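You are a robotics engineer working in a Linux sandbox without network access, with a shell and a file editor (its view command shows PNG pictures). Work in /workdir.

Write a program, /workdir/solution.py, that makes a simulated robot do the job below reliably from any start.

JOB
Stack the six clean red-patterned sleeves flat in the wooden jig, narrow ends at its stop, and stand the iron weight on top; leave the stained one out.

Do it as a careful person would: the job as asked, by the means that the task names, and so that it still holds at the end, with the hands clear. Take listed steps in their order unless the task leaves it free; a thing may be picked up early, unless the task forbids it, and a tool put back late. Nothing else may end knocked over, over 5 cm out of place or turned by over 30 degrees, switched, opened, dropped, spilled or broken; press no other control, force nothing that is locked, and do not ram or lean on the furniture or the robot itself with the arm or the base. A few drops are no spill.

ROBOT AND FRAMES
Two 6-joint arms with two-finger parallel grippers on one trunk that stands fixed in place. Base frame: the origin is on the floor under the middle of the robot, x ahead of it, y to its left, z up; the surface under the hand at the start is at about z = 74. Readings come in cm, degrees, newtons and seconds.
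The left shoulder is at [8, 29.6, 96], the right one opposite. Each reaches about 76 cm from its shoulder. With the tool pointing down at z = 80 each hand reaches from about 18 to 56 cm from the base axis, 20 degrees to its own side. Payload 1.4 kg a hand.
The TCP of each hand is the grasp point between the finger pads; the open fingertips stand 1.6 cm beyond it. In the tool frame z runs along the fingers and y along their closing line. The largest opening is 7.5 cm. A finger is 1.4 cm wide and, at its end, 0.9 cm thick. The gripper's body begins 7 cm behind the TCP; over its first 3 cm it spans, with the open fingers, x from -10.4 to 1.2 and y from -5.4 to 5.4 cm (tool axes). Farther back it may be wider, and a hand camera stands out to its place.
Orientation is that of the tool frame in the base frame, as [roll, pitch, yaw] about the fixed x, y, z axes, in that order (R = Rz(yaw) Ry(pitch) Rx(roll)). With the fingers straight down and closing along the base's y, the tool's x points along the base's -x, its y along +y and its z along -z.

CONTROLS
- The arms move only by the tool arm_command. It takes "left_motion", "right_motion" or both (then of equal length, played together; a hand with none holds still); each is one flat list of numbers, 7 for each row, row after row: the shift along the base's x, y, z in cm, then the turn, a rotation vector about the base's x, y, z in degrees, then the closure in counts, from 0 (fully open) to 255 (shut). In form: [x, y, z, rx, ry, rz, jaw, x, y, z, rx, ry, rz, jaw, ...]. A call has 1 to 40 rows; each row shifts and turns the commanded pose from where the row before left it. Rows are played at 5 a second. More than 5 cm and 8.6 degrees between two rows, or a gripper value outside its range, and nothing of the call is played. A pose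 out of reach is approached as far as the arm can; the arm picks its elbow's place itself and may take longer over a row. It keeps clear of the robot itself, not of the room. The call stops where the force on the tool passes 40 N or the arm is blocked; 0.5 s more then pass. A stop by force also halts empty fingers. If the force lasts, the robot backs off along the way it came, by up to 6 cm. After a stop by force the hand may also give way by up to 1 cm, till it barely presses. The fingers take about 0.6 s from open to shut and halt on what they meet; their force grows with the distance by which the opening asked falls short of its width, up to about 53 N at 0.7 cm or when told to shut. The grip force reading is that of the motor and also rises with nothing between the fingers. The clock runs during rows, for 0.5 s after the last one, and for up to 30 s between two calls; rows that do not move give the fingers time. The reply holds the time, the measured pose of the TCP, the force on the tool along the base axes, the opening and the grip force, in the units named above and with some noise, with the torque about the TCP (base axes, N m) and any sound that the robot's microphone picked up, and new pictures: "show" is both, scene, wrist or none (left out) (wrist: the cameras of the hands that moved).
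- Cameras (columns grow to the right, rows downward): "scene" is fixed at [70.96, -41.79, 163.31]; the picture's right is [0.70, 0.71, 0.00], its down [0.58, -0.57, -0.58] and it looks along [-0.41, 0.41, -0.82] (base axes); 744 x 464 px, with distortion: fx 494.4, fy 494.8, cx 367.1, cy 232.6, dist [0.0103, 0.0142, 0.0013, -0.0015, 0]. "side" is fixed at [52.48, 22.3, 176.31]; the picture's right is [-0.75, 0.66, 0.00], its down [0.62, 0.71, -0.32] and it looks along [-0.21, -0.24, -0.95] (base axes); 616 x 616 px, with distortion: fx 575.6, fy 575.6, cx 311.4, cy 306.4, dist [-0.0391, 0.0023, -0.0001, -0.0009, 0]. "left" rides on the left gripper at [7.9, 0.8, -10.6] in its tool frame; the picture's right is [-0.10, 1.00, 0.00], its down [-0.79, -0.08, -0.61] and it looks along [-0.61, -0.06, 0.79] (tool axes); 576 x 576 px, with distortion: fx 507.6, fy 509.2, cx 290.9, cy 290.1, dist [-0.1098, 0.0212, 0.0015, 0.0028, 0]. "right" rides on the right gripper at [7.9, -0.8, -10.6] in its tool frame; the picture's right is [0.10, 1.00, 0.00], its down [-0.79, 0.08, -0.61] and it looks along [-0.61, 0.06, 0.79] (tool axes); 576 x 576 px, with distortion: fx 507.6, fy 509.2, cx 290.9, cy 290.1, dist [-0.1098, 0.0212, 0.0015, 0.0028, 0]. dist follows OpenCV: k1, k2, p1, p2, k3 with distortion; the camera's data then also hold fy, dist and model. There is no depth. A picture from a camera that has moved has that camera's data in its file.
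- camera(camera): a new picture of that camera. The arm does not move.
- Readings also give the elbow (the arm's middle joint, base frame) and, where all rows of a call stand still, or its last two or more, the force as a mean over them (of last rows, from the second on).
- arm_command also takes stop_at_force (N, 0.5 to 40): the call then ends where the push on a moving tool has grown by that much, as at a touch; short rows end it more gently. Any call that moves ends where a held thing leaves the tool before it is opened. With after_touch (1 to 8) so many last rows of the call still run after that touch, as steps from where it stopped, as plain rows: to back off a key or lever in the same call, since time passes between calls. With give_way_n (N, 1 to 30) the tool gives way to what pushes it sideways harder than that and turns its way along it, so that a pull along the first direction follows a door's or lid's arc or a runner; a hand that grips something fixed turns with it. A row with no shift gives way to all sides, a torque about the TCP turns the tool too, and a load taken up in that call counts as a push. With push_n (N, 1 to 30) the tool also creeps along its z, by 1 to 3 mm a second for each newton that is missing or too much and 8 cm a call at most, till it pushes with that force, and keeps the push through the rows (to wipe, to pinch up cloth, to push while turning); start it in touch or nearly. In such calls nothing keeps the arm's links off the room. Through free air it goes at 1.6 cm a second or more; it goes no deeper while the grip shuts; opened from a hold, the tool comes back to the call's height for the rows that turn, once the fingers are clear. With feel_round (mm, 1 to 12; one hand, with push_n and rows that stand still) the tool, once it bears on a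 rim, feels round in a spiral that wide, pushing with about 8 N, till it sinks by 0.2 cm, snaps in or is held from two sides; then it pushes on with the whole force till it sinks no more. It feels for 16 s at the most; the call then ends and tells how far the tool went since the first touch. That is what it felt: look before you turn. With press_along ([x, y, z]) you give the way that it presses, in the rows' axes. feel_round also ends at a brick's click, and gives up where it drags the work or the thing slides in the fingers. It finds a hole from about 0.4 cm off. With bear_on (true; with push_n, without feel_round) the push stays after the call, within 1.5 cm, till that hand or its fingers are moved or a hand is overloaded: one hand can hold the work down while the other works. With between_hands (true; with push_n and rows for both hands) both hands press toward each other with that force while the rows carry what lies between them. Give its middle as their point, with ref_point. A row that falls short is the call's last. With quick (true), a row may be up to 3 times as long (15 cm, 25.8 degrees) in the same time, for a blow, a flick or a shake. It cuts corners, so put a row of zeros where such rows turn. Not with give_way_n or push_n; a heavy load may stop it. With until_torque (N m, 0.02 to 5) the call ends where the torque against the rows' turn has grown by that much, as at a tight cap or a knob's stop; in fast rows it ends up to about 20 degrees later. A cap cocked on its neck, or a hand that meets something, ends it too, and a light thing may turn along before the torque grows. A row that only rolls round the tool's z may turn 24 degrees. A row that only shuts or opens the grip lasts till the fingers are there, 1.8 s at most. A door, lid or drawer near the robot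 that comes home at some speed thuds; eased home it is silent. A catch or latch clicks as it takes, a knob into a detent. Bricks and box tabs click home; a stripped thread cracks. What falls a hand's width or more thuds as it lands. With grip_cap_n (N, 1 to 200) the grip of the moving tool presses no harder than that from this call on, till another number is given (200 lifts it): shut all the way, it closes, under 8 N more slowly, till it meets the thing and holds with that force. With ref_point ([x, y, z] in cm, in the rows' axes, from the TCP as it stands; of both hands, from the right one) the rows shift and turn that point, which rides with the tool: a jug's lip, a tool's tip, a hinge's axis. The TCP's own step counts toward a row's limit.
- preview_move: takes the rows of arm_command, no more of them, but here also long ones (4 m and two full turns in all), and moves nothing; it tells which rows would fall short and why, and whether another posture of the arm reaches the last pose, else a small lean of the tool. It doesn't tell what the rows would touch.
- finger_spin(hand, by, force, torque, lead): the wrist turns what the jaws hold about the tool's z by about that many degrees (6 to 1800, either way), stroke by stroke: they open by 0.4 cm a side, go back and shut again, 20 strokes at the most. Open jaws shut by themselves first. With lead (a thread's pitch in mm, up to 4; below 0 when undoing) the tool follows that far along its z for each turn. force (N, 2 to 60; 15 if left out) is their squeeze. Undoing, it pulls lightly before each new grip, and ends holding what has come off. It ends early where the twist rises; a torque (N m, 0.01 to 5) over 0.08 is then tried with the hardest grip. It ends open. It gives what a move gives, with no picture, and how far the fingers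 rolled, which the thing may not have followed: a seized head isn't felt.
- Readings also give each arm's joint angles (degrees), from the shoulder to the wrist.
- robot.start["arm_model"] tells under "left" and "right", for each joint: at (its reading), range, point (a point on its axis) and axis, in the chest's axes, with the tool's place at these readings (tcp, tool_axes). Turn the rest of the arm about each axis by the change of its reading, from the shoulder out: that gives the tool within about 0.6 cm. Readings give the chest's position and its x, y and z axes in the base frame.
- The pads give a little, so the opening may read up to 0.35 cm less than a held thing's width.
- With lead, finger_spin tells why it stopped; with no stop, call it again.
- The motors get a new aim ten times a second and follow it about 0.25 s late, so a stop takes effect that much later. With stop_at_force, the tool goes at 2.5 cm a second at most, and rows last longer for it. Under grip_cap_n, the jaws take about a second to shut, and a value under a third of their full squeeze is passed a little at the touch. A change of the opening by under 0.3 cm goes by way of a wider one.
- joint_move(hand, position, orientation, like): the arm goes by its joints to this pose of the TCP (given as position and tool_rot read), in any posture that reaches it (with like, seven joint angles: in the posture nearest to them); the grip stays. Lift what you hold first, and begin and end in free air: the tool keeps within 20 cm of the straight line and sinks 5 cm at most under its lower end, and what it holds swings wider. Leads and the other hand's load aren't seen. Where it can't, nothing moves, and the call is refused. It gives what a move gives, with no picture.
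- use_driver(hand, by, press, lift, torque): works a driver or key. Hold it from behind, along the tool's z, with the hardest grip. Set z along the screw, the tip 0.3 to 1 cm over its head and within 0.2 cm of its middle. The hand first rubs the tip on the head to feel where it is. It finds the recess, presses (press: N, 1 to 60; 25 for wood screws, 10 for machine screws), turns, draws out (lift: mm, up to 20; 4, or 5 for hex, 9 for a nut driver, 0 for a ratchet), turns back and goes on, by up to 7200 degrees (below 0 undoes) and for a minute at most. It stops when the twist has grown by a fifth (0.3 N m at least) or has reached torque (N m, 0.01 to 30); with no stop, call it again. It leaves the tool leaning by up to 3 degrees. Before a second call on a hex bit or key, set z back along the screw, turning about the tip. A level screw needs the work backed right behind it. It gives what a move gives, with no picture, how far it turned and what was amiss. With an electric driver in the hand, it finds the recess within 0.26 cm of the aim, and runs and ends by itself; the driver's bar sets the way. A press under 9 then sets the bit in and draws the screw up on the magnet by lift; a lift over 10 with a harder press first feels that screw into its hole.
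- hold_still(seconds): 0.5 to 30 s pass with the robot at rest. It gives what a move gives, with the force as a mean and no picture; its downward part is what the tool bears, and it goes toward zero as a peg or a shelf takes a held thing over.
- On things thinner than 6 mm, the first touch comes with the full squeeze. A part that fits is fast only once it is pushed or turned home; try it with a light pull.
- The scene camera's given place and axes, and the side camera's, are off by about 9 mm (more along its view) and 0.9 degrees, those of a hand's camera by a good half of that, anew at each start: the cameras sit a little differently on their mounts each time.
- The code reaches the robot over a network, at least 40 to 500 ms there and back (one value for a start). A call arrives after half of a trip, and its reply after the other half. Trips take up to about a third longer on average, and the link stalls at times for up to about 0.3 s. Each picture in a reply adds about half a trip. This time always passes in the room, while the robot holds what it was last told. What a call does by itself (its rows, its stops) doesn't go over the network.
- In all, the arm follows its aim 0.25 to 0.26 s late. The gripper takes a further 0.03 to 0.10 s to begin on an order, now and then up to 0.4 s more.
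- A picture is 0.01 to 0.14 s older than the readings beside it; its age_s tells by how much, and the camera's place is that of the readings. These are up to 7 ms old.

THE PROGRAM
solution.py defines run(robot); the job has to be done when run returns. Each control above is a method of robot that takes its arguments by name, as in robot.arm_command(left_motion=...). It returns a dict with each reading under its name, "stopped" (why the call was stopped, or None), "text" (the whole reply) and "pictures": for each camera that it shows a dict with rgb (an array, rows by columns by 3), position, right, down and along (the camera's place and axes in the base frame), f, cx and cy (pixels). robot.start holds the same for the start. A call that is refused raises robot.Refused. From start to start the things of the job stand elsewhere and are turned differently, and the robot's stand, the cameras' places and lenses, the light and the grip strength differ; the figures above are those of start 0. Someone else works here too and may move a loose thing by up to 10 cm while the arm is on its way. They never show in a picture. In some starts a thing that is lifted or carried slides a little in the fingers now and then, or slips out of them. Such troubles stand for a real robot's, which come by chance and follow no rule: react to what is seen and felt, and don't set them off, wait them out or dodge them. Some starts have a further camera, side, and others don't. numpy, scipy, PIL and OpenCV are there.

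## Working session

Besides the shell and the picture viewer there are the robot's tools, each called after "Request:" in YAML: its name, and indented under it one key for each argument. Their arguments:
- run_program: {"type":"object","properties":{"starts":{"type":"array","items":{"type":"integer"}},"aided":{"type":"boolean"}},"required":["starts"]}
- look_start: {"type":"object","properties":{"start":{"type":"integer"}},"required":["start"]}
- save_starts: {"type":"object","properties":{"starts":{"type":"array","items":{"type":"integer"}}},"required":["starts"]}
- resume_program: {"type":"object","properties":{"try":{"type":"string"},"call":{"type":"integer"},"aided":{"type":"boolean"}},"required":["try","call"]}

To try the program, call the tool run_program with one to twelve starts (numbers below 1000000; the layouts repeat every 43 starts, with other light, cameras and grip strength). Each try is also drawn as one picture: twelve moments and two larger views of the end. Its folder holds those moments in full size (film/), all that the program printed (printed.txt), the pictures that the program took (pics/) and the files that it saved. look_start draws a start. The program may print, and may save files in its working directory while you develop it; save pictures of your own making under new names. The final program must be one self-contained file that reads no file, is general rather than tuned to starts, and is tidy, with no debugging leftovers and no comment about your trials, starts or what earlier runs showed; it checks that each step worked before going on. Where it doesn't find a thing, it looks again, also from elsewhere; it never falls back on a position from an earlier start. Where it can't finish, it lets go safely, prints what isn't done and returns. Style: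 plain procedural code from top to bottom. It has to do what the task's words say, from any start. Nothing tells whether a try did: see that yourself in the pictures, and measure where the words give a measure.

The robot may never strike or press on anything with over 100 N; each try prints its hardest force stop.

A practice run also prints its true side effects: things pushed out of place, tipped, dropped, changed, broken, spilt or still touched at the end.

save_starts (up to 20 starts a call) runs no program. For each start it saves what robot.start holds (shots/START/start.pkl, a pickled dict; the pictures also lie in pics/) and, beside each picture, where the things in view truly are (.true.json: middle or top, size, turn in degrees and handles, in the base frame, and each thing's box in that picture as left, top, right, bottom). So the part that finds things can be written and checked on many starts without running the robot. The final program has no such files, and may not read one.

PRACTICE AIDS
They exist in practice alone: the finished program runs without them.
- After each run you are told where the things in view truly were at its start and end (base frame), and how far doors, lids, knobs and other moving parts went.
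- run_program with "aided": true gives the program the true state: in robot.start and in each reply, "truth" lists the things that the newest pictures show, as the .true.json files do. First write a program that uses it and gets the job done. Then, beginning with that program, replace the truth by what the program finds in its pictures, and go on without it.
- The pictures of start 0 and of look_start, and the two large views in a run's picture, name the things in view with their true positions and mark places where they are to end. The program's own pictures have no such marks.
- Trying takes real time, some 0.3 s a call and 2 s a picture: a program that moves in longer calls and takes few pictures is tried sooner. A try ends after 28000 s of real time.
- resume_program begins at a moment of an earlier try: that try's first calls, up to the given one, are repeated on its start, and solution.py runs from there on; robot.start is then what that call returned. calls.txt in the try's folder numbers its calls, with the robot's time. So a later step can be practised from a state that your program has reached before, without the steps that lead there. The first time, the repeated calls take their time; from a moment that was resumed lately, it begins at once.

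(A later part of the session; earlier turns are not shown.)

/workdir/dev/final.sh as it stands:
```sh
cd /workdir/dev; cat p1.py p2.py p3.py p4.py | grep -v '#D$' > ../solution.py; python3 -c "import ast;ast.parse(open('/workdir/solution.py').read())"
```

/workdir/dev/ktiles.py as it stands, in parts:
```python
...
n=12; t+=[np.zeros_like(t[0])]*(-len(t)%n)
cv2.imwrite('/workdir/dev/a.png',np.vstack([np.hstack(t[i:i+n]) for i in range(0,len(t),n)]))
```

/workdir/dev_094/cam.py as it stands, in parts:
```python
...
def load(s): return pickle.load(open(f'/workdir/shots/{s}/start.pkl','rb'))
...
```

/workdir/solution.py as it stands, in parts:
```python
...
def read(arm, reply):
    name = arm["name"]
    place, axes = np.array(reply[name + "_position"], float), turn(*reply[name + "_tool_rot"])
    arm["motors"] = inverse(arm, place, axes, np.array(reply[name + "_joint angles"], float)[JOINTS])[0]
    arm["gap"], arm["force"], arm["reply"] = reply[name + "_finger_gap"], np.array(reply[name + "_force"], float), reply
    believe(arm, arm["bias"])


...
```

Request:
run_program:
  starts: [30,31,32,33,34,35,36,37,38,39,40,41]

```text
start 30: the program ran to its end; ended at 498 s after 275 calls; force stops 0; side effects: none; picture: runs/106_start30/film.png
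truly, at the start (base frame, cm): red-patterned sleeve middle [38.4, 44.2, 75.0]; red-patterned sleeve middle [38.7, 36.9, 75.0]; red-patterned sleeve middle [39.0, 30.1, 75.0]; red-patterned sleeve middle [38.4, 22.9, 75.0]; red-patterned sleeve middle [39.0, 9.0, 75.0]; red-patterned sleeve middle [38.4, 1.9, 75.0]; round iron weight middle [60.8, -20.4, 76.3], turned -141.0 degrees; red locking key middle [28.5, -32.0, 75.0], turned -83.0 degrees; steel printing frame middle [31.0, -49.5, 74.9], turned -90.0 degrees; red locking key middle [36.5, -32.0, 75.0], turned -98.0 degrees; stained red-patterned sleeve middle [38.7, 16.2, 75.0]; letter r block middle [47.8, -43.0, 75.2], turned -96.0 degrees; spit picture block middle [47.8, -36.5, 75.2], turned -2.0 degrees; letter a block middle [47.8, -30.0, 75.2], turned -87.0 degrees; letter a block middle [55.5, -41.1, 75.2], turned 88.0 degrees; letter s block middle [55.5, -46.7, 75.2], turned -93.0 degrees
truly, at the end (base frame, cm): red-patterned sleeve middle [38.8, -15.0, 75.5]; red-patterned sleeve middle [38.5, -14.8, 75.5]; red-patterned sleeve middle [38.5, -14.9, 75.4]; red-patterned sleeve middle [38.5, -14.8, 75.3]; red-patterned sleeve middle [38.7, -14.9, 75.3]; red-patterned sleeve middle [38.5, -14.7, 75.2]; round iron weight middle [37.8, -14.3, 77.8], turned -124.0 degrees; steel printing frame middle [31.0, -49.5, 74.9], turned -90.0 degrees; red locking key middle [28.5, -32.0, 75.0], turned -83.0 degrees; red locking key middle [36.5, -32.0, 75.0], turned -98.0 degrees; letter r block middle [47.8, -43.0, 75.2], turned -96.0 degrees; spit picture block middle [47.8, -36.5, 75.2], turned -2.0 degrees; yellow spacing bar middle [33.5, -67.0, 74.6], turned 2.0 degrees; letter a block middle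 [47.8, -30.0, 75.2], turned -87.0 degrees; stained red-patterned sleeve middle [38.5, 15.9, 75.0]; letter s block middle [55.5, -46.7, 75.2], turned -93.0 degrees

start 31: the program ran to its end; ended at 550 s after 315 calls; force stops 1, the hardest at 40 N; side effects: none; picture: runs/106_start31/film.png
truly, at the start (base frame, cm): red-patterned sleeve middle [43.4, 44.2, 75.0]; red-patterned sleeve middle [43.7, 36.9, 75.0]; red-patterned sleeve middle [44.0, 30.1, 75.0]; red-patterned sleeve middle [43.4, 22.9, 75.0]; red-patterned sleeve middle [44.0, 9.0, 75.0]; red-patterned sleeve middle [43.4, 1.9, 75.0]; round iron weight middle [70.8, -1.4, 76.3], turned -155.0 degrees; red locking key middle [33.5, -32.0, 75.0], turned -83.0 degrees; steel printing frame middle [36.0, -49.5, 74.9], turned -90.0 degrees; red locking key middle [41.5, -32.0, 75.0], turned -98.0 degrees; letter r block middle [52.8, -43.0, 75.2], turned -96.0 degrees; spit picture block middle [52.8, -36.5, 75.2], turned -2.0 degrees; stained red-patterned sleeve middle [43.7, 16.2, 75.0]; letter a block middle [52.8, -30.0, 75.2], turned -87.0 degrees; yellow spacing bar middle [38.5, -67.0, 74.6], turned 2.0 degrees; letter a block middle [60.5, -41.1, 75.2], turned 88.0 degrees
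truly, at the end (base frame, cm): red-patterned sleeve middle [43.7, -14.8, 75.5]; red-patterned sleeve middle [43.4, -14.8, 75.5]; red-patterned sleeve middle [43.5, -14.4, 75.4]; red-patterned sleeve middle [43.4, -14.8, 75.3]; red-patterned sleeve middle [43.4, -14.9, 75.3]; red-patterned sleeve middle [43.5, -14.7, 75.2]; round iron weight middle [43.5, -14.2, 77.8], turned -156.0 degrees; steel printing frame middle [36.0, -49.5, 74.9], turned -90.0 degrees; red locking key middle [33.5, -32.0, 75.0], turned -83.0 degrees; red locking key middle [41.5, -32.0, 75.0], turned -98.0 degrees; yellow spacing bar middle [38.5, -67.0, 74.6], turned 2.0 degrees; letter r block middle [52.8, -43.0, 75.2], turned -96.0 degrees; spit picture block middle [52.8, -36.5, 75.2], turned -2.0 degrees; stained red-patterned sleeve middle [43.8, 15.9, 75.0]; letter a block middle [52.8, -30.0, 75.2], turned -87.0 degrees; letter s block middle [60.5, -46.7, 75.2], turned -93.0 degrees

start 32: the program ran to its end; ended at 494 s after 262 calls; force stops 1, the hardest at 40 N; side effects: none; picture: runs/106_start32/film.png
truly, at the start (base frame, cm): red-patterned sleeve middle [33.4, 39.2, 75.0]; red-patterned sleeve middle [33.7, 31.9, 75.0]; red-patterned sleeve middle [34.0, 25.1, 75.0]; red-patterned sleeve middle [33.4, 17.9, 75.0]; red-patterned sleeve middle [34.0, 3.9, 75.0]; red-patterned sleeve middle [33.4, -3.2, 75.0]; round iron weight middle [54.7, -9.7, 76.3], turned 164.0 degrees; red locking key middle [31.5, -37.0, 75.0], turned -98.0 degrees; red locking key middle [23.5, -37.0, 75.0], turned -83.0 degrees; stained red-patterned sleeve middle [33.7, 11.1, 75.0]; spit picture block middle [42.8, -41.5, 75.2], turned -2.0 degrees; steel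 printing frame middle [26.0, -54.5, 74.9], turned -90.0 degrees; letter a block middle [42.8, -35.0, 75.2], turned -87.0 degrees; letter r block middle [42.8, -48.0, 75.2], turned -96.0 degrees; letter o block middle [50.5, -40.6, 75.2], turned -85.0 degrees; letter a block middle [50.5, -46.1, 75.2], turned 88.0 degrees
truly, at the end (base frame, cm): red-patterned sleeve middle [33.5, -19.6, 75.5]; red-patterned sleeve middle [33.6, -19.8, 75.5]; red-patterned sleeve middle [33.5, -19.5, 75.4]; red-patterned sleeve middle [33.5, -19.9, 75.3]; red-patterned sleeve middle [33.6, -19.9, 75.3]; red-patterned sleeve middle [33.5, -19.2, 75.2]; round iron weight middle [32.4, -19.8, 77.8], turned -173.0 degrees; red locking key middle [23.5, -37.0, 75.0], turned -83.0 degrees; red locking key middle [31.5, -37.0, 75.0], turned -98.0 degrees; steel printing frame middle [26.0, -54.5, 74.9], turned -90.0 degrees; spit picture block middle [42.8, -41.5, 75.2], turned -2.0 degrees; letter r block middle [42.8, -48.0, 75.2], turned -96.0 degrees; letter a block middle [42.8, -35.0, 75.2], turned -87.0 degrees; letter o block middle [50.5, -40.6, 75.2], turned -85.0 degrees; letter a block middle [50.5, -46.1, 75.2], turned 88.0 degrees; letter m block middle [50.5, -35.0, 75.2], turned -94.0 degrees

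start 33: the program ran to its end; ended at 526 s after 268 calls; force stops 0; side effects: none; picture: runs/106_start33/film.png
truly, at the start (base frame, cm): red-patterned sleeve middle [43.4, 34.2, 75.0]; red-patterned sleeve middle [43.7, 26.9, 75.0]; red-patterned sleeve middle [44.0, 20.1, 75.0]; red-patterned sleeve middle [43.4, 12.9, 75.0]; red-patterned sleeve middle [44.0, -1.0, 75.0]; red-patterned sleeve middle [43.4, -8.1, 75.0]; round iron weight middle [65.9, -17.3, 76.3], turned 141.0 degrees; red locking key middle [33.5, -42.0, 75.0], turned -83.0 degrees; red locking key middle [41.5, -42.0, 75.0], turned -98.0 degrees; steel printing frame middle [36.0, -59.5, 74.9], turned -90.0 degrees; stained red-patterned sleeve middle [43.7, 6.2, 75.0]; spit picture block middle [52.8, -46.5, 75.2], turned -2.0 degrees; letter a block middle [52.8, -40.0, 75.2], turned -87.0 degrees; letter r block middle [52.8, -53.0, 75.2], turned -96.0 degrees; yellow spacing bar middle [38.5, -77.0, 74.6], turned 2.0 degrees; letter o block middle [60.5, -45.5, 75.2], turned -85.0 degrees
truly, at the end (base frame, cm): red-patterned sleeve middle [43.6, -24.8, 75.5]; red-patterned sleeve middle [43.5, -24.6, 75.5]; red-patterned sleeve middle [43.5, -24.7, 75.4]; red-patterned sleeve middle [43.5, -24.7, 75.3]; red-patterned sleeve middle [43.5, -24.8, 75.3]; red-patterned sleeve middle [43.5, -24.5, 75.2]; round iron weight middle [43.4, -24.2, 77.8], turned 140.0 degrees; red locking key middle [33.5, -42.0, 75.0], turned -83.0 degrees; red locking key middle [41.5, -42.0, 75.0], turned -98.0 degrees; steel printing frame middle [36.0, -59.5, 74.9], turned -90.0 degrees; spit picture block middle [52.8, -46.5, 75.2], turned -2.0 degrees; letter a block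 middle [52.8, -40.0, 75.2], turned -87.0 degrees; letter r block middle [52.8, -53.0, 75.2], turned -96.0 degrees; stained red-patterned sleeve middle [43.0, 5.5, 75.0]; letter o block middle [60.5, -45.5, 75.2], turned -85.0 degrees; yellow spacing bar middle [38.5, -77.0, 74.6], turned 2.0 degrees

start 34: the program ran to its end; ended at 544 s after 284 calls; force stops 0; side effects: none; picture: runs/106_start34/film.png
truly, at the start (base frame, cm): red-patterned sleeve middle [38.4, 34.2, 75.0]; red-patterned sleeve middle [38.7, 26.9, 75.0]; red-patterned sleeve middle [39.0, 20.1, 75.0]; red-patterned sleeve middle [38.4, 12.9, 75.0]; red-patterned sleeve middle [39.0, -1.0, 75.0]; red-patterned sleeve middle [38.4, -8.1, 75.0]; round iron weight middle [62.9, -14.9, 76.3], turned 82.0 degrees; red locking key middle [28.5, -42.0, 75.0], turned -83.0 degrees; red locking key middle [36.5, -42.0, 75.0], turned -98.0 degrees; stained red-patterned sleeve middle [38.7, 6.2, 75.0]; steel printing frame middle [31.0, -59.5, 74.9], turned -90.0 degrees; spit picture block middle [47.8, -46.5, 75.2], turned -2.0 degrees; letter a block middle [47.8, -40.0, 75.2], turned -87.0 degrees; letter r block middle [47.8, -53.0, 75.2], turned -96.0 degrees; letter o block middle [55.5, -45.5, 75.2], turned -85.0 degrees; letter a block middle [55.5, -51.1, 75.2], turned 88.0 degrees
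truly, at the end (base frame, cm): red-patterned sleeve middle [38.4, -24.4, 75.5]; red-patterned sleeve middle [38.4, -24.7, 75.5]; red-patterned sleeve middle [38.5, -24.6, 75.4]; red-patterned sleeve middle [38.5, -24.6, 75.3]; red-patterned sleeve middle [38.7, -24.3, 75.3]; red-patterned sleeve middle [38.6, -24.2, 75.2]; round iron weight middle [37.5, -24.5, 77.8], turned 77.0 degrees; red locking key middle [28.5, -42.0, 75.0], turned -83.0 degrees; red locking key middle [36.5, -42.0, 75.0], turned -98.0 degrees; steel printing frame middle [31.0, -59.5, 74.9], turned -90.0 degrees; spit picture block middle [47.8, -46.5, 75.2], turned -2.0 degrees; letter a block middle [47.8, -40.0, 75.2], turned -87.0 degrees; letter r block middle [47.8, -53.0, 75.2], turned -96.0 degrees; stained red-patterned sleeve middle [38.3, 5.5, 75.0]; letter o block middle [55.5, -45.5, 75.2], turned -85.0 degrees; letter a block middle [55.5, -51.1, 75.2], turned 88.0 degrees

start 35: the program ran to its end; ended at 590 s after 309 calls; force stops 0; side effects: none; picture: runs/106_start35/film.png
truly, at the start (base frame, cm): red-patterned sleeve middle [43.4, 44.2, 75.0]; red-patterned sleeve middle [43.7, 36.9, 75.0]; red-patterned sleeve middle [44.0, 30.1, 75.0]; red-patterned sleeve middle [43.4, 22.9, 75.0]; red-patterned sleeve middle [44.0, 9.0, 75.0]; red-patterned sleeve middle [43.4, 1.9, 75.0]; round iron weight middle [66.0, -19.6, 76.3], turned -127.0 degrees; stained red-patterned sleeve middle [43.7, 16.2, 75.0]; red locking key middle [33.5, -32.0, 75.0], turned -83.0 degrees; steel printing frame middle [36.0, -49.5, 74.9], turned -90.0 degrees; red locking key middle [41.5, -32.0, 75.0], turned -98.0 degrees; letter r block middle [52.8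, -43.0, 75.2], turned -96.0 degrees; spit picture block middle [52.8, -36.5, 75.2], turned -2.0 degrees; letter a block middle [52.8, -30.0, 75.2], turned -87.0 degrees; yellow spacing bar middle [38.5, -67.0, 74.6], turned 2.0 degrees; letter a block middle [60.5, -41.1, 75.2], turned 88.0 degrees
truly, at the end (base frame, cm): red-patterned sleeve middle [43.5, -15.0, 75.5]; red-patterned sleeve middle [43.5, -14.6, 75.5]; red-patterned sleeve middle [43.5, -14.4, 75.4]; red-patterned sleeve middle [43.4, -14.9, 75.3]; red-patterned sleeve middle [43.4, -15.0, 75.3]; red-patterned sleeve middle [43.4, -14.5, 75.2]; round iron weight middle [43.1, -14.1, 77.8], turned -114.0 degrees; steel printing frame middle [36.0, -49.5, 74.9], turned -90.0 degrees; red locking key middle [33.5, -32.0, 75.0], turned -83.0 degrees; red locking key middle [41.5, -32.0, 75.0], turned -98.0 degrees; yellow spacing bar middle [38.5, -67.0, 74.6], turned 2.0 degrees; letter r block middle [52.8, -43.0, 75.2], turned -96.0 degrees; spit picture block middle [52.8, -36.5, 75.2], turned -2.0 degrees; stained red-patterned sleeve middle [43.2, 15.8, 75.0]; letter a block middle [52.8, -30.0, 75.2], turned -87.0 degrees; letter s block middle [60.5, -46.7, 75.2], turned -93.0 degrees

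start 36: the program ran to its end; ended at 491 s after 281 calls; force stops 1, the hardest at 40 N; side effects: none; picture: runs/106_start36/film.png
truly, at the start (base frame, cm): red-patterned sleeve middle [43.4, 39.2, 75.0]; red-patterned sleeve middle [43.7, 31.9, 75.0]; red-patterned sleeve middle [44.0, 25.1, 75.0]; red-patterned sleeve middle [43.4, 17.9, 75.0]; red-patterned sleeve middle [44.0, 4.0, 75.0]; red-patterned sleeve middle [43.4, -3.1, 75.0]; round iron weight middle [64.7, -24.3, 76.3], turned 4.0 degrees; red locking key middle [33.5, -37.0, 75.0], turned -83.0 degrees; steel printing frame middle [36.0, -54.5, 74.9], turned -90.0 degrees; stained red-patterned sleeve middle [43.7, 11.2, 75.0]; red locking key middle [41.5, -37.0, 75.0], turned -98.0 degrees; spit picture block middle [52.8, -41.5, 75.2], turned -2.0 degrees; letter r block middle [52.8, -48.0, 75.2], turned -96.0 degrees; letter a block middle [52.8, -35.0, 75.2], turned -87.0 degrees; yellow spacing bar middle [38.5, -72.0, 74.6], turned 2.0 degrees; letter a block middle [60.5, -46.1, 75.2], turned 88.0 degrees
truly, at the end (base frame, cm): red-patterned sleeve middle [43.9, -19.7, 75.5]; red-patterned sleeve middle [43.4, -19.5, 75.5]; red-patterned sleeve middle [43.5, -19.7, 75.4]; red-patterned sleeve middle [43.5, -19.6, 75.3]; red-patterned sleeve middle [43.4, -19.9, 75.3]; red-patterned sleeve middle [43.5, -19.7, 75.2]; round iron weight middle [42.3, -19.2, 77.8], turned 14.0 degrees; red locking key middle [33.5, -37.0, 75.0], turned -83.0 degrees; steel printing frame middle [36.0, -54.5, 74.9], turned -90.0 degrees; red locking key middle [41.5, -37.0, 75.0], turned -98.0 degrees; spit picture block middle [52.8, -41.5, 75.2], turned -2.0 degrees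; letter r block middle [52.8, -48.0, 75.2], turned -96.0 degrees; letter a block middle [52.8, -35.0, 75.2], turned -87.0 degrees; stained red-patterned sleeve middle [43.4, 10.5, 75.0]; letter a block middle [60.5, -46.1, 75.2], turned 88.0 degrees; letter o block middle [60.5, -40.5, 75.2], turned -85.0 degrees

start 37: the program ran to its end; ended at 570 s after 290 calls; force stops 1, the hardest at 40 N; side effects: none; picture: runs/106_start37/film.png
truly, at the start (base frame, cm): red-patterned sleeve middle [43.4, 44.2, 75.0]; red-patterned sleeve middle [43.7, 36.9, 75.0]; red-patterned sleeve middle [44.0, 30.1, 75.0]; red-patterned sleeve middle [43.4, 22.9, 75.0]; red-patterned sleeve middle [44.0, 9.0, 75.0]; red-patterned sleeve middle [43.4, 1.9, 75.0]; round iron weight middle [70.3, -13.0, 76.3], turned -29.0 degrees; red locking key middle [33.5, -32.0, 75.0], turned -83.0 degrees; steel printing frame middle [36.0, -49.5, 74.9], turned -90.0 degrees; stained red-patterned sleeve middle [43.7, 16.2, 75.0]; red locking key middle [41.5, -32.0, 75.0], turned -98.0 degrees; letter r block middle [52.8, -43.0, 75.2], turned -96.0 degrees; spit picture block middle [52.8, -36.5, 75.2], turned -2.0 degrees; letter a block middle [52.8, -30.0, 75.2], turned -87.0 degrees; yellow spacing bar middle [38.5, -67.0, 74.6], turned 2.0 degrees; letter a block middle [60.5, -41.1, 75.2], turned 88.0 degrees
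truly, at the end (base frame, cm): red-patterned sleeve middle [43.5, -14.8, 75.5]; red-patterned sleeve middle [43.5, -14.7, 75.5]; red-patterned sleeve middle [43.6, -14.6, 75.4]; red-patterned sleeve middle [43.5, -14.8, 75.3]; red-patterned sleeve middle [43.5, -14.8, 75.3]; red-patterned sleeve middle [43.6, -14.4, 75.2]; round iron weight middle [43.2, -14.0, 77.8], turned -21.0 degrees; steel printing frame middle [36.0, -49.5, 74.9], turned -90.0 degrees; red locking key middle [33.5, -32.0, 75.0], turned -83.0 degrees; red locking key middle [41.5, -32.0, 75.0], turned -98.0 degrees; letter r block middle [52.8, -43.0, 75.2], turned -96.0 degrees; yellow spacing bar middle [38.5, -67.0, 74.6], turned 2.0 degrees; spit picture block middle [52.8, -36.5, 75.2], turned -2.0 degrees; stained red-patterned sleeve middle [43.4, 15.9, 75.0]; letter a block middle [52.8, -30.0, 75.2], turned -87.0 degrees; letter s block middle [60.5, -46.7, 75.2], turned -93.0 degrees

start 38: the program ran to its end; ended at 538 s after 275 calls; force stops 0; side effects: none; picture: runs/106_start38/film.png
truly, at the start (base frame, cm): red-patterned sleeve middle [38.4, 39.2, 75.0]; red-patterned sleeve middle [38.7, 31.9, 75.0]; red-patterned sleeve middle [39.0, 25.1, 75.0]; red-patterned sleeve middle [38.4, 17.9, 75.0]; red-patterned sleeve middle [39.0, 4.0, 75.0]; red-patterned sleeve middle [38.4, -3.1, 75.0]; round iron weight middle [59.2, -1.5, 76.3], turned 116.0 degrees; red locking key middle [28.5, -37.0, 75.0], turned -83.0 degrees; red locking key middle [36.5, -37.0, 75.0], turned -98.0 degrees; stained red-patterned sleeve middle [38.7, 11.2, 75.0]; steel printing frame middle [31.0, -54.5, 74.9], turned -90.0 degrees; spit picture block middle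 [47.8, -41.5, 75.2], turned -2.0 degrees; letter a block middle [47.8, -35.0, 75.2], turned -87.0 degrees; letter r block middle [47.8, -48.0, 75.2], turned -96.0 degrees; letter o block middle [55.5, -40.5, 75.2], turned -85.0 degrees; letter a block middle [55.5, -46.1, 75.2], turned 88.0 degrees
truly, at the end (base frame, cm): red-patterned sleeve middle [38.5, -19.8, 75.5]; red-patterned sleeve middle [38.4, -19.8, 75.5]; red-patterned sleeve middle [38.5, -19.8, 75.4]; red-patterned sleeve middle [38.5, -19.8, 75.3]; red-patterned sleeve middle [38.4, -19.9, 75.3]; red-patterned sleeve middle [38.6, -19.8, 75.2]; round iron weight middle [37.6, -19.2, 77.8], turned 107.0 degrees; red locking key middle [28.5, -37.0, 75.0], turned -83.0 degrees; steel printing frame middle [31.0, -54.5, 74.9], turned -90.0 degrees; red locking key middle [36.5, -37.0, 75.0], turned -98.0 degrees; spit picture block middle [47.8, -41.5, 75.2], turned -2.0 degrees; letter r block middle [47.8, -48.0, 75.2], turned -96.0 degrees; letter a block middle [47.8, -35.0, 75.2], turned -87.0 degrees; stained red-patterned sleeve middle [38.5, 10.9, 75.0]; letter a block middle [55.5, -46.1, 75.2], turned 88.0 degrees; letter o block middle [55.5, -40.5, 75.2], turned -85.0 degrees

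start 39: the program ran to its end; ended at 502 s after 257 calls; force stops 0; side effects: none; picture: runs/106_start39/film.png
truly, at the start (base frame, cm): red-patterned sleeve middle [33.4, 34.2, 75.0]; red-patterned sleeve middle [33.7, 26.9, 75.0]; red-patterned sleeve middle [34.0, 20.1, 75.0]; red-patterned sleeve middle [33.4, 12.9, 75.0]; red-patterned sleeve middle [34.0, -1.1, 75.0]; red-patterned sleeve middle [33.4, -8.2, 75.0]; round iron weight middle [57.0, -8.2, 76.3], turned 161.0 degrees; red locking key middle [31.5, -42.0, 75.0], turned -98.0 degrees; red locking key middle [23.5, -42.0, 75.0], turned -83.0 degrees; spit picture block middle [42.8, -46.5, 75.2], turned -2.0 degrees; letter a block middle [42.8, -40.0, 75.2], turned -87.0 degrees; stained red-patterned sleeve middle [33.7, 6.1, 75.0]; steel printing frame middle [26.0, -59.5, 74.9], turned -90.0 degrees; letter r block middle [42.8, -53.0, 75.2], turned -96.0 degrees; letter o block middle [50.5, -45.6, 75.2], turned -85.0 degrees; letter m block middle [50.5, -40.0, 75.2], turned -94.0 degrees
truly, at the end (base frame, cm): red-patterned sleeve middle [33.7, -24.9, 75.5]; red-patterned sleeve middle [33.6, -24.6, 75.5]; red-patterned sleeve middle [33.5, -24.7, 75.4]; red-patterned sleeve middle [33.5, -25.0, 75.3]; red-patterned sleeve middle [33.7, -24.4, 75.3]; red-patterned sleeve middle [33.5, -24.3, 75.2]; round iron weight middle [32.5, -24.3, 77.8], turned 174.0 degrees; red locking key middle [23.5, -42.0, 75.0], turned -83.0 degrees; red locking key middle [31.5, -42.0, 75.0], turned -98.0 degrees; steel printing frame middle [26.0, -59.5, 74.9], turned -90.0 degrees; spit picture block middle [42.8, -46.5, 75.2], turned -2.0 degrees; letter a block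 middle [42.8, -40.0, 75.2], turned -87.0 degrees; letter r block middle [42.8, -53.0, 75.2], turned -96.0 degrees; letter o block middle [50.5, -45.6, 75.2], turned -85.0 degrees; letter a block middle [50.5, -51.1, 75.2], turned 88.0 degrees; letter m block middle [50.5, -40.0, 75.2], turned -94.0 degrees

start 40: the program ran to its end; ended at 442 s after 254 calls; force stops 1, the hardest at 40 N; side effects: none; picture: runs/106_start40/film.png
truly, at the start (base frame, cm): red-patterned sleeve middle [33.4, 34.2, 75.0]; red-patterned sleeve middle [33.7, 26.9, 75.0]; red-patterned sleeve middle [34.0, 20.1, 75.0]; red-patterned sleeve middle [33.4, 12.9, 75.0]; red-patterned sleeve middle [34.0, -1.1, 75.0]; red-patterned sleeve middle [33.4, -8.2, 75.0]; round iron weight middle [60.1, -10.6, 76.3], turned -12.0 degrees; stained red-patterned sleeve middle [33.7, 6.1, 75.0]; red locking key middle [31.5, -42.0, 75.0], turned -98.0 degrees; letter a block middle [42.8, -40.0, 75.2], turned -87.0 degrees; red locking key middle [23.5, -42.0, 75.0], turned -83.0 degrees; letter m block middle [50.5, -40.0, 75.2], turned -94.0 degrees; spit picture block middle [42.8, -46.5, 75.2], turned -2.0 degrees; letter o block middle [50.5, -45.6, 75.2], turned -85.0 degrees
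truly, at the end (base frame, cm): red-patterned sleeve middle [33.4, -24.7, 75.5]; red-patterned sleeve middle [33.5, -24.7, 75.5]; red-patterned sleeve middle [33.4, -24.8, 75.4]; red-patterned sleeve middle [33.5, -24.6, 75.3]; red-patterned sleeve middle [33.4, -24.7, 75.3]; red-patterned sleeve middle [33.4, -24.3, 75.2]; round iron weight middle [33.2, -24.9, 77.8], turned -46.0 degrees; red locking key middle [23.5, -42.0, 75.0], turned -83.0 degrees; red locking key middle [31.5, -42.0, 75.0], turned -98.0 degrees; spit picture block middle [42.8, -46.5, 75.2], turned -2.0 degrees; letter a block middle [42.8, -40.0, 75.2], turned -87.0 degrees; steel printing frame middle [26.0, -59.5, 74.9], turned -90.0 degrees; letter r block middle [42.8, -53.0, 75.2], turned -96.0 degrees; letter o block middle [50.5, -45.6, 75.2], turned -85.0 degrees; letter m block middle [50.5, -40.0, 75.2], turned -94.0 degrees; stained red-patterned sleeve middle [33.3, 5.7, 75.0]

start 41: the program ran to its end; ended at 498 s after 296 calls; force stops 0; side effects: none; picture: runs/106_start41/film.png
truly, at the start (base frame, cm): red-patterned sleeve middle [43.4, 39.2, 75.0]; red-patterned sleeve middle [43.7, 31.9, 75.0]; red-patterned sleeve middle [44.0, 25.1, 75.0]; red-patterned sleeve middle [43.4, 17.9, 75.0]; red-patterned sleeve middle [44.0, 4.0, 75.0]; red-patterned sleeve middle [43.4, -3.1, 75.0]; round iron weight middle [62.9, -17.4, 76.3], turned 59.0 degrees; red locking key middle [33.5, -37.0, 75.0], turned -83.0 degrees; stained red-patterned sleeve middle [43.7, 11.2, 75.0]; steel printing frame middle [36.0, -54.5, 74.9], turned -90.0 degrees; red locking key middle [41.5, -37.0, 75.0], turned -98.0 degrees; spit picture block middle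 [52.8, -41.5, 75.2], turned -2.0 degrees; letter r block middle [52.8, -48.0, 75.2], turned -96.0 degrees; letter a block middle [52.8, -35.0, 75.2], turned -87.0 degrees; yellow spacing bar middle [38.5, -72.0, 74.6], turned 2.0 degrees; letter a block middle [60.5, -46.1, 75.2], turned 88.0 degrees
truly, at the end (base frame, cm): red-patterned sleeve middle [43.5, -19.5, 75.5]; red-patterned sleeve middle [43.5, -19.7, 75.5]; red-patterned sleeve middle [43.6, -19.1, 75.4]; red-patterned sleeve middle [43.4, -19.2, 75.3]; red-patterned sleeve middle [43.5, -19.8, 75.3]; red-patterned sleeve middle [43.4, -19.5, 75.2]; round iron weight middle [43.5, -19.1, 77.8], turned 62.0 degrees; red locking key middle [33.5, -37.0, 75.0], turned -83.0 degrees; steel printing frame middle [36.0, -54.5, 74.9], turned -90.0 degrees; red locking key middle [41.5, -37.0, 75.0], turned -98.0 degrees; letter r block middle [52.8, -48.0, 75.2], turned -96.0 degrees; spit picture block middle [52.8, -41.5, 75.2], turned -2.0 degrees; stained red-patterned sleeve middle [43.7, 10.7, 75.0]; letter a block middle [52.8, -35.0, 75.2], turned -87.0 degrees; yellow spacing bar middle [38.5, -72.0, 74.6], turned 2.0 degrees; letter a block middle [60.5, -46.1, 75.2], turned 88.0 degrees
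```

```bash
cd /workdir; cp solution.py final_106.py; for s in 30 31 32 33 34 35 36 37 38 39 40 41; do echo "$s: $(wc -c < runs/106_start$s/printed.txt) $(cat runs/106_start$s/printed.txt | head -3)"; done; ls runs/106_start31 runs/106_start31/film; ls runs/106_start31/pics | wc -l; ls runs/106_start31/pics | tail -8; grep -v "arm_command$\|camera$" runs/106_start3[1267]/calls.txt | head; python3 -c "
from PIL import Image; print(Image.open('/workdir/runs/106_start31/film.png').size)"
```

```text
30: 0 
31: 0 
32: 0 
33: 0 
34: 0 
35: 0 
36: 0 
37: 0 
38: 0 
39: 0 
40: 0 
41: 0 
runs/106_start31:
calls.txt
film
film.png
pics
printed.txt
solution.py

runs/106_start31/film:
00_0s.png
01_22s.png
02_59s.png
03_84s.png
04_107s.png
05_154s.png
06_194s.png
07_270s.png
08_335s.png
09_416s.png
10_540s.png
11_550s.png
136
338_right.json
338_right.png
340_right.json
340_right.png
341_right.json
341_right.png
359_scene.json
359_scene.png
(1280, 1000)
```

View /workdir/runs/106_start31/film.png

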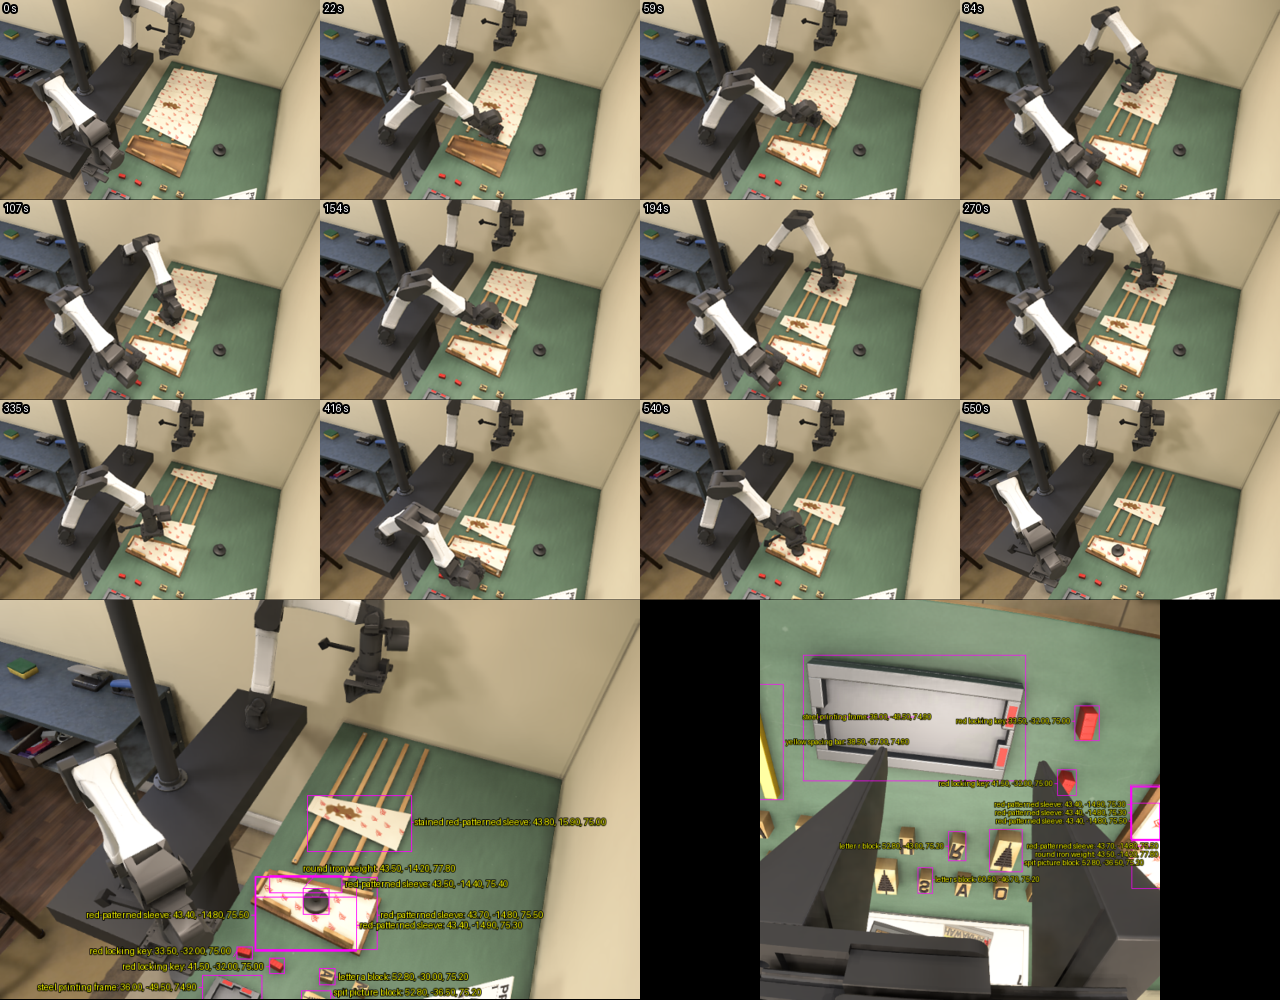

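```bash
cd /workdir && python3 - <<'E'
import glob,cv2,numpy as np,json
src=open('/workdir/solution.py').read(); S={}; exec(src,S)
ends={30:(38.5,-14.8),31:(43.5,-14.7),32:(33.5,-19.6),33:(43.5,-24.6),34:(38.5,-24.6),35:(43.5,-14.6),36:(43.5,-19.6),37:(43.5,-14.6),38:(38.5,-19.6),39:(33.5,-24.6),40:(33.5,-24.6),41:(43.5,-19.6)}
t=[];w=[]
for s,(x,y) in ends.items():
    f=sorted(glob.glob('runs/106_start%d/pics/*_scene.png'%s))[-1]; j=json.load(open(f[:-4]+'.json'))
    j=j.get('camera',j) if isinstance(j.get('camera',None),dict) else j
    if 'position' not in j: j=json.load(open(sorted(glob.glob('runs/106_start%d/pics/*_scene.json'%s))[0]))
    v={'lens':j,'place':np.array(j['position']),'axes':np.array([j['right'],j['down'],j['along']]).T}
    u,vv=S['project'](v,np.array([x,y+10,75.])).astype(int)
    im=cv2.copyMakeBorder(cv2.imread(f),150,150,150,150,0)[vv+150-105:vv+150+105,u+150-115:u+150+115]
    im=cv2.resize(im,None,fx=2,fy=2,interpolation=cv2.INTER_CUBIC); cv2.putText(im,str(s),(4,24),0,0.8,(255,0,255),2); t.append(im)
cv2.imwrite('dev/a.png',np.vstack([np.hstack(t[i:i+4]) for i in range(0,12,4)]))
E
```

```text
(no output)
```

View /workdir/dev/a.png

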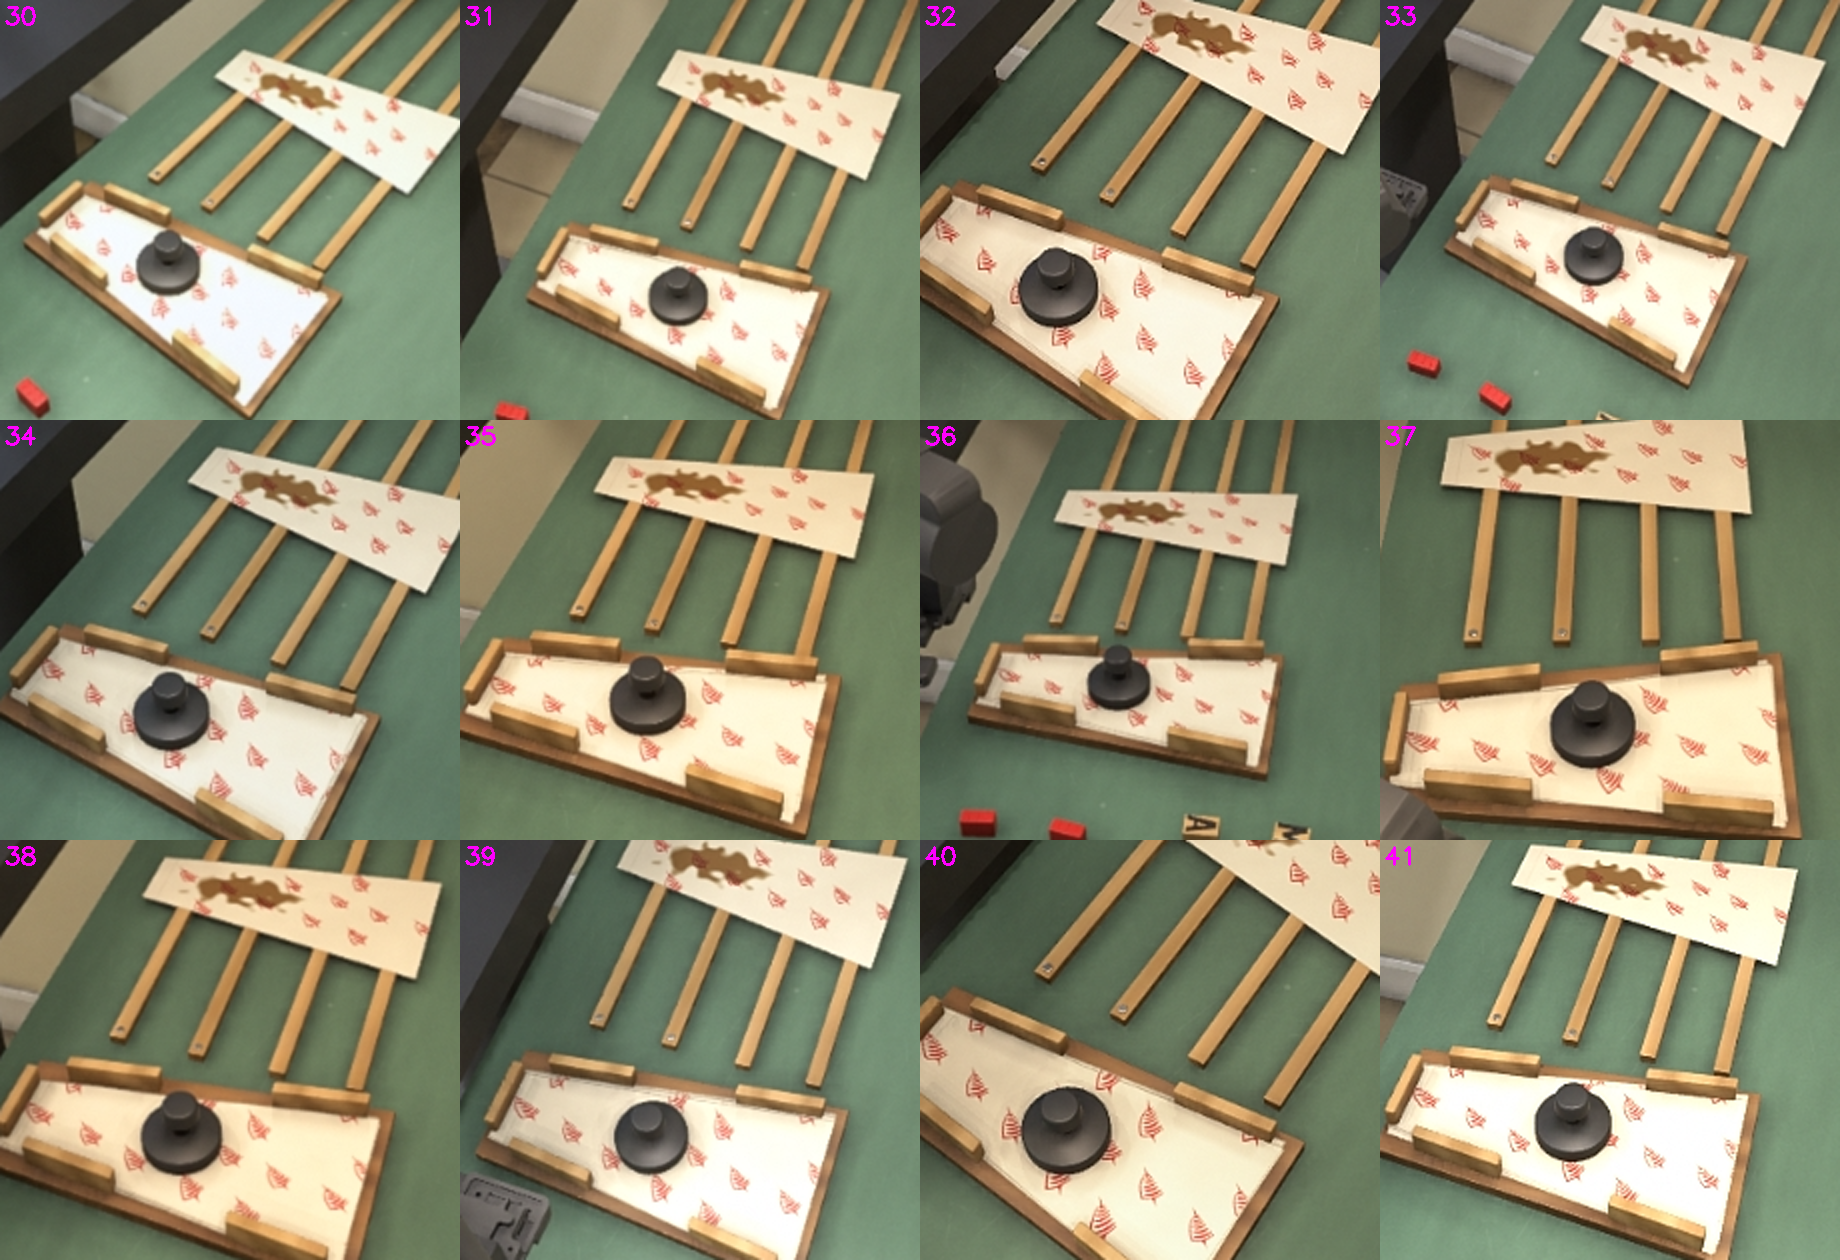

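```bash
cd /workdir && head -5 runs/106_start31/calls.txt; cat $(ls runs/106_start31/pics/*_right.json | head -3 | tail -1) | head -c 700; echo; python3 - <<'E'
import glob,cv2,numpy as np,json,os
src=open('/workdir/solution.py').read(); S={}; exec(src,S)
ends={30:(38.5,-14.6),31:(43.5,-14.6),32:(33.5,-19.6),33:(43.5,-24.6),34:(38.5,-24.6),35:(43.5,-14.6),36:(43.5,-19.6),37:(43.5,-14.6),38:(38.5,-19.6),39:(33.5,-24.6),40:(33.5,-24.6),41:(43.5,-19.6)}
rows=[];tiles=[]
for s,(x,y) in ends.items():
    fs=sorted(glob.glob('runs/106_start%d/pics/*_scene.png'%s)); print(s,[os.path.basename(f)[:3] for f in fs])
    j=json.load(open(sorted(glob.glob('runs/106_start%d/pics/*_scene.json'%s))[0]))
    v={'lens':j,'place':np.array(j['position']),'axes':np.array([j['right'],j['down'],j['along']]).T}
    u,vv=S['project'](v,np.array([x+12,y+4,75.])).astype(int)
    for f in fs:
        if int(os.path.basename(f)[:3])<100: continue
        im=cv2.copyMakeBorder(cv2.imread(f),200,200,200,200,0)[vv+200-90:vv+200+90,u+200-140:u+200+140].copy()
        cv2.putText(im,'%d/%s'%(s,os.path.basename(f)[:3]),(4,18),0,0.6,(255,0,255),2); tiles.append(im)
n=6; tiles+=[np.zeros_like(tiles[0])]*(-len(tiles)%n)
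cv2.imwrite('dev/a.png',np.vstack([np.hstack(tiles[i:i+n]) for i in range(0,len(tiles),n)]))
E
```

```text
1 1.2 s arm_command
2 2.4 s arm_command
3 2.5 s camera
4 6.9 s arm_command
5 9.2 s arm_command
{"position": [32.28, -29.38, 83.3], "right": [-0.0554, 0.5181, 0.8535], "down": [0.5178, -0.7159, 0.4683], "along": [0.8537, 0.4679, -0.2286], "f": 507.6, "cx": 290.9, "cy": 290.1, "fy": 509.2, "dist": [-0.1098, 0.0212, 0.0015, 0.0028, 0], "model": "radial", "age_s": 0.017}
30 ['000', '003', '292', '318']
31 ['000', '003', '313', '323', '337', '359']
32 ['000', '002', '279', '305']
33 ['000', '002', '290', '313']
34 ['000', '002', '304', '329']
35 ['000', '003', '332', '355']
36 ['000', '002', '301', '325']
37 ['000', '003', '295', '309', '335']
38 ['000', '003', '298', '319']
39 ['000', '002', '277', '301']
40 ['000', '004', '262', '268', '295']
41 ['000', '002', '316', '339']
```

View /workdir/dev/a.png

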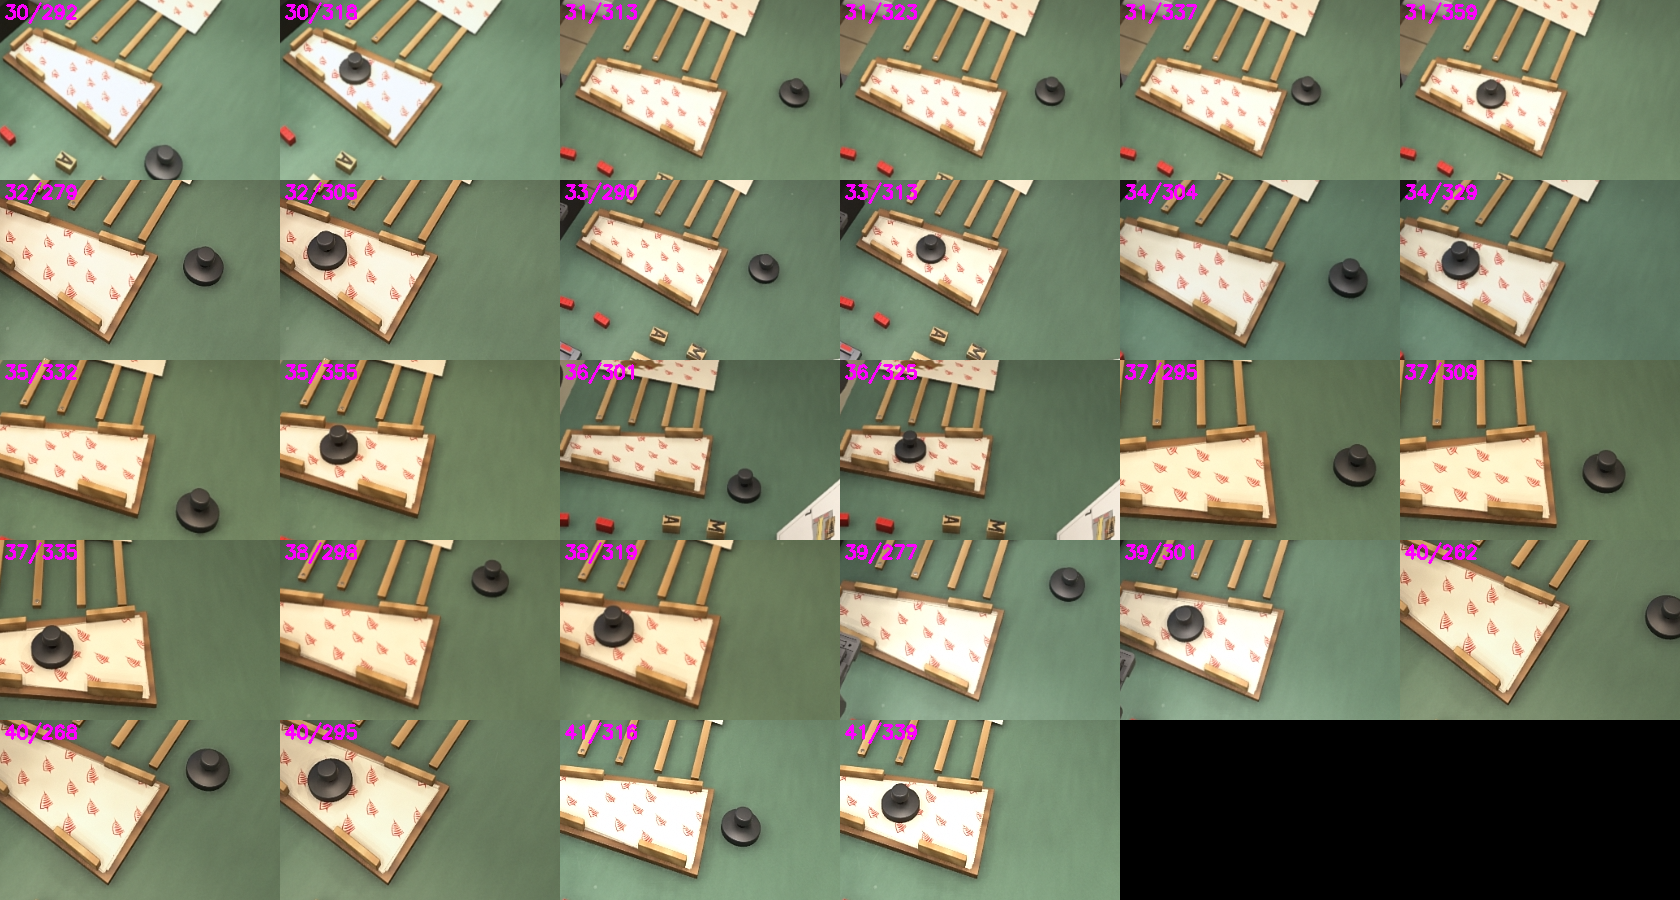

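```bash
cd /workdir && python3 - <<'E'
import glob,cv2,numpy as np,json,os
ends={30:(38.5,-14.6),31:(43.5,-14.6),32:(33.5,-19.6),33:(43.5,-24.6),34:(38.5,-24.6),35:(43.5,-14.6),36:(43.5,-19.6),37:(43.5,-14.6),38:(38.5,-19.6),39:(33.5,-24.6),40:(33.5,-24.6),41:(43.5,-19.6)}
tiles=[]
for s,(x,y) in ends.items():
    c=0
    for f in sorted(glob.glob('runs/106_start%d/pics/*_right.json'%s)):
        j=json.load(open(f)); p=np.array(j['position'])-[x,y,75]
        if p[2]<11.5 and j['right'][2]>0.72 and p[1]<-8 and int(os.path.basename(f)[:3])>12:
            im=cv2.resize(cv2.imread(f[:-5]+'.png')[:400,110:380],(150,222)); cv2.putText(im,'%d/%s'%(s,os.path.basename(f)[:3]),(1,12),0,0.45,(255,0,0),1); tiles.append(im); c+=1
    print(s,c,end='; ')
n=12; tiles+=[np.zeros_like(tiles[0])]*(-len(tiles)%n)
cv2.imwrite('dev/a.png',np.vstack([np.hstack(tiles[i:i+n]) for i in range(0,len(tiles),n)]))
E
```

```text
30 6; 31 6; 32 6; 33 6; 34 6; 35 6; 36 6; 37 6; 38 6; 39 6; 40 6; 41 6; 
```

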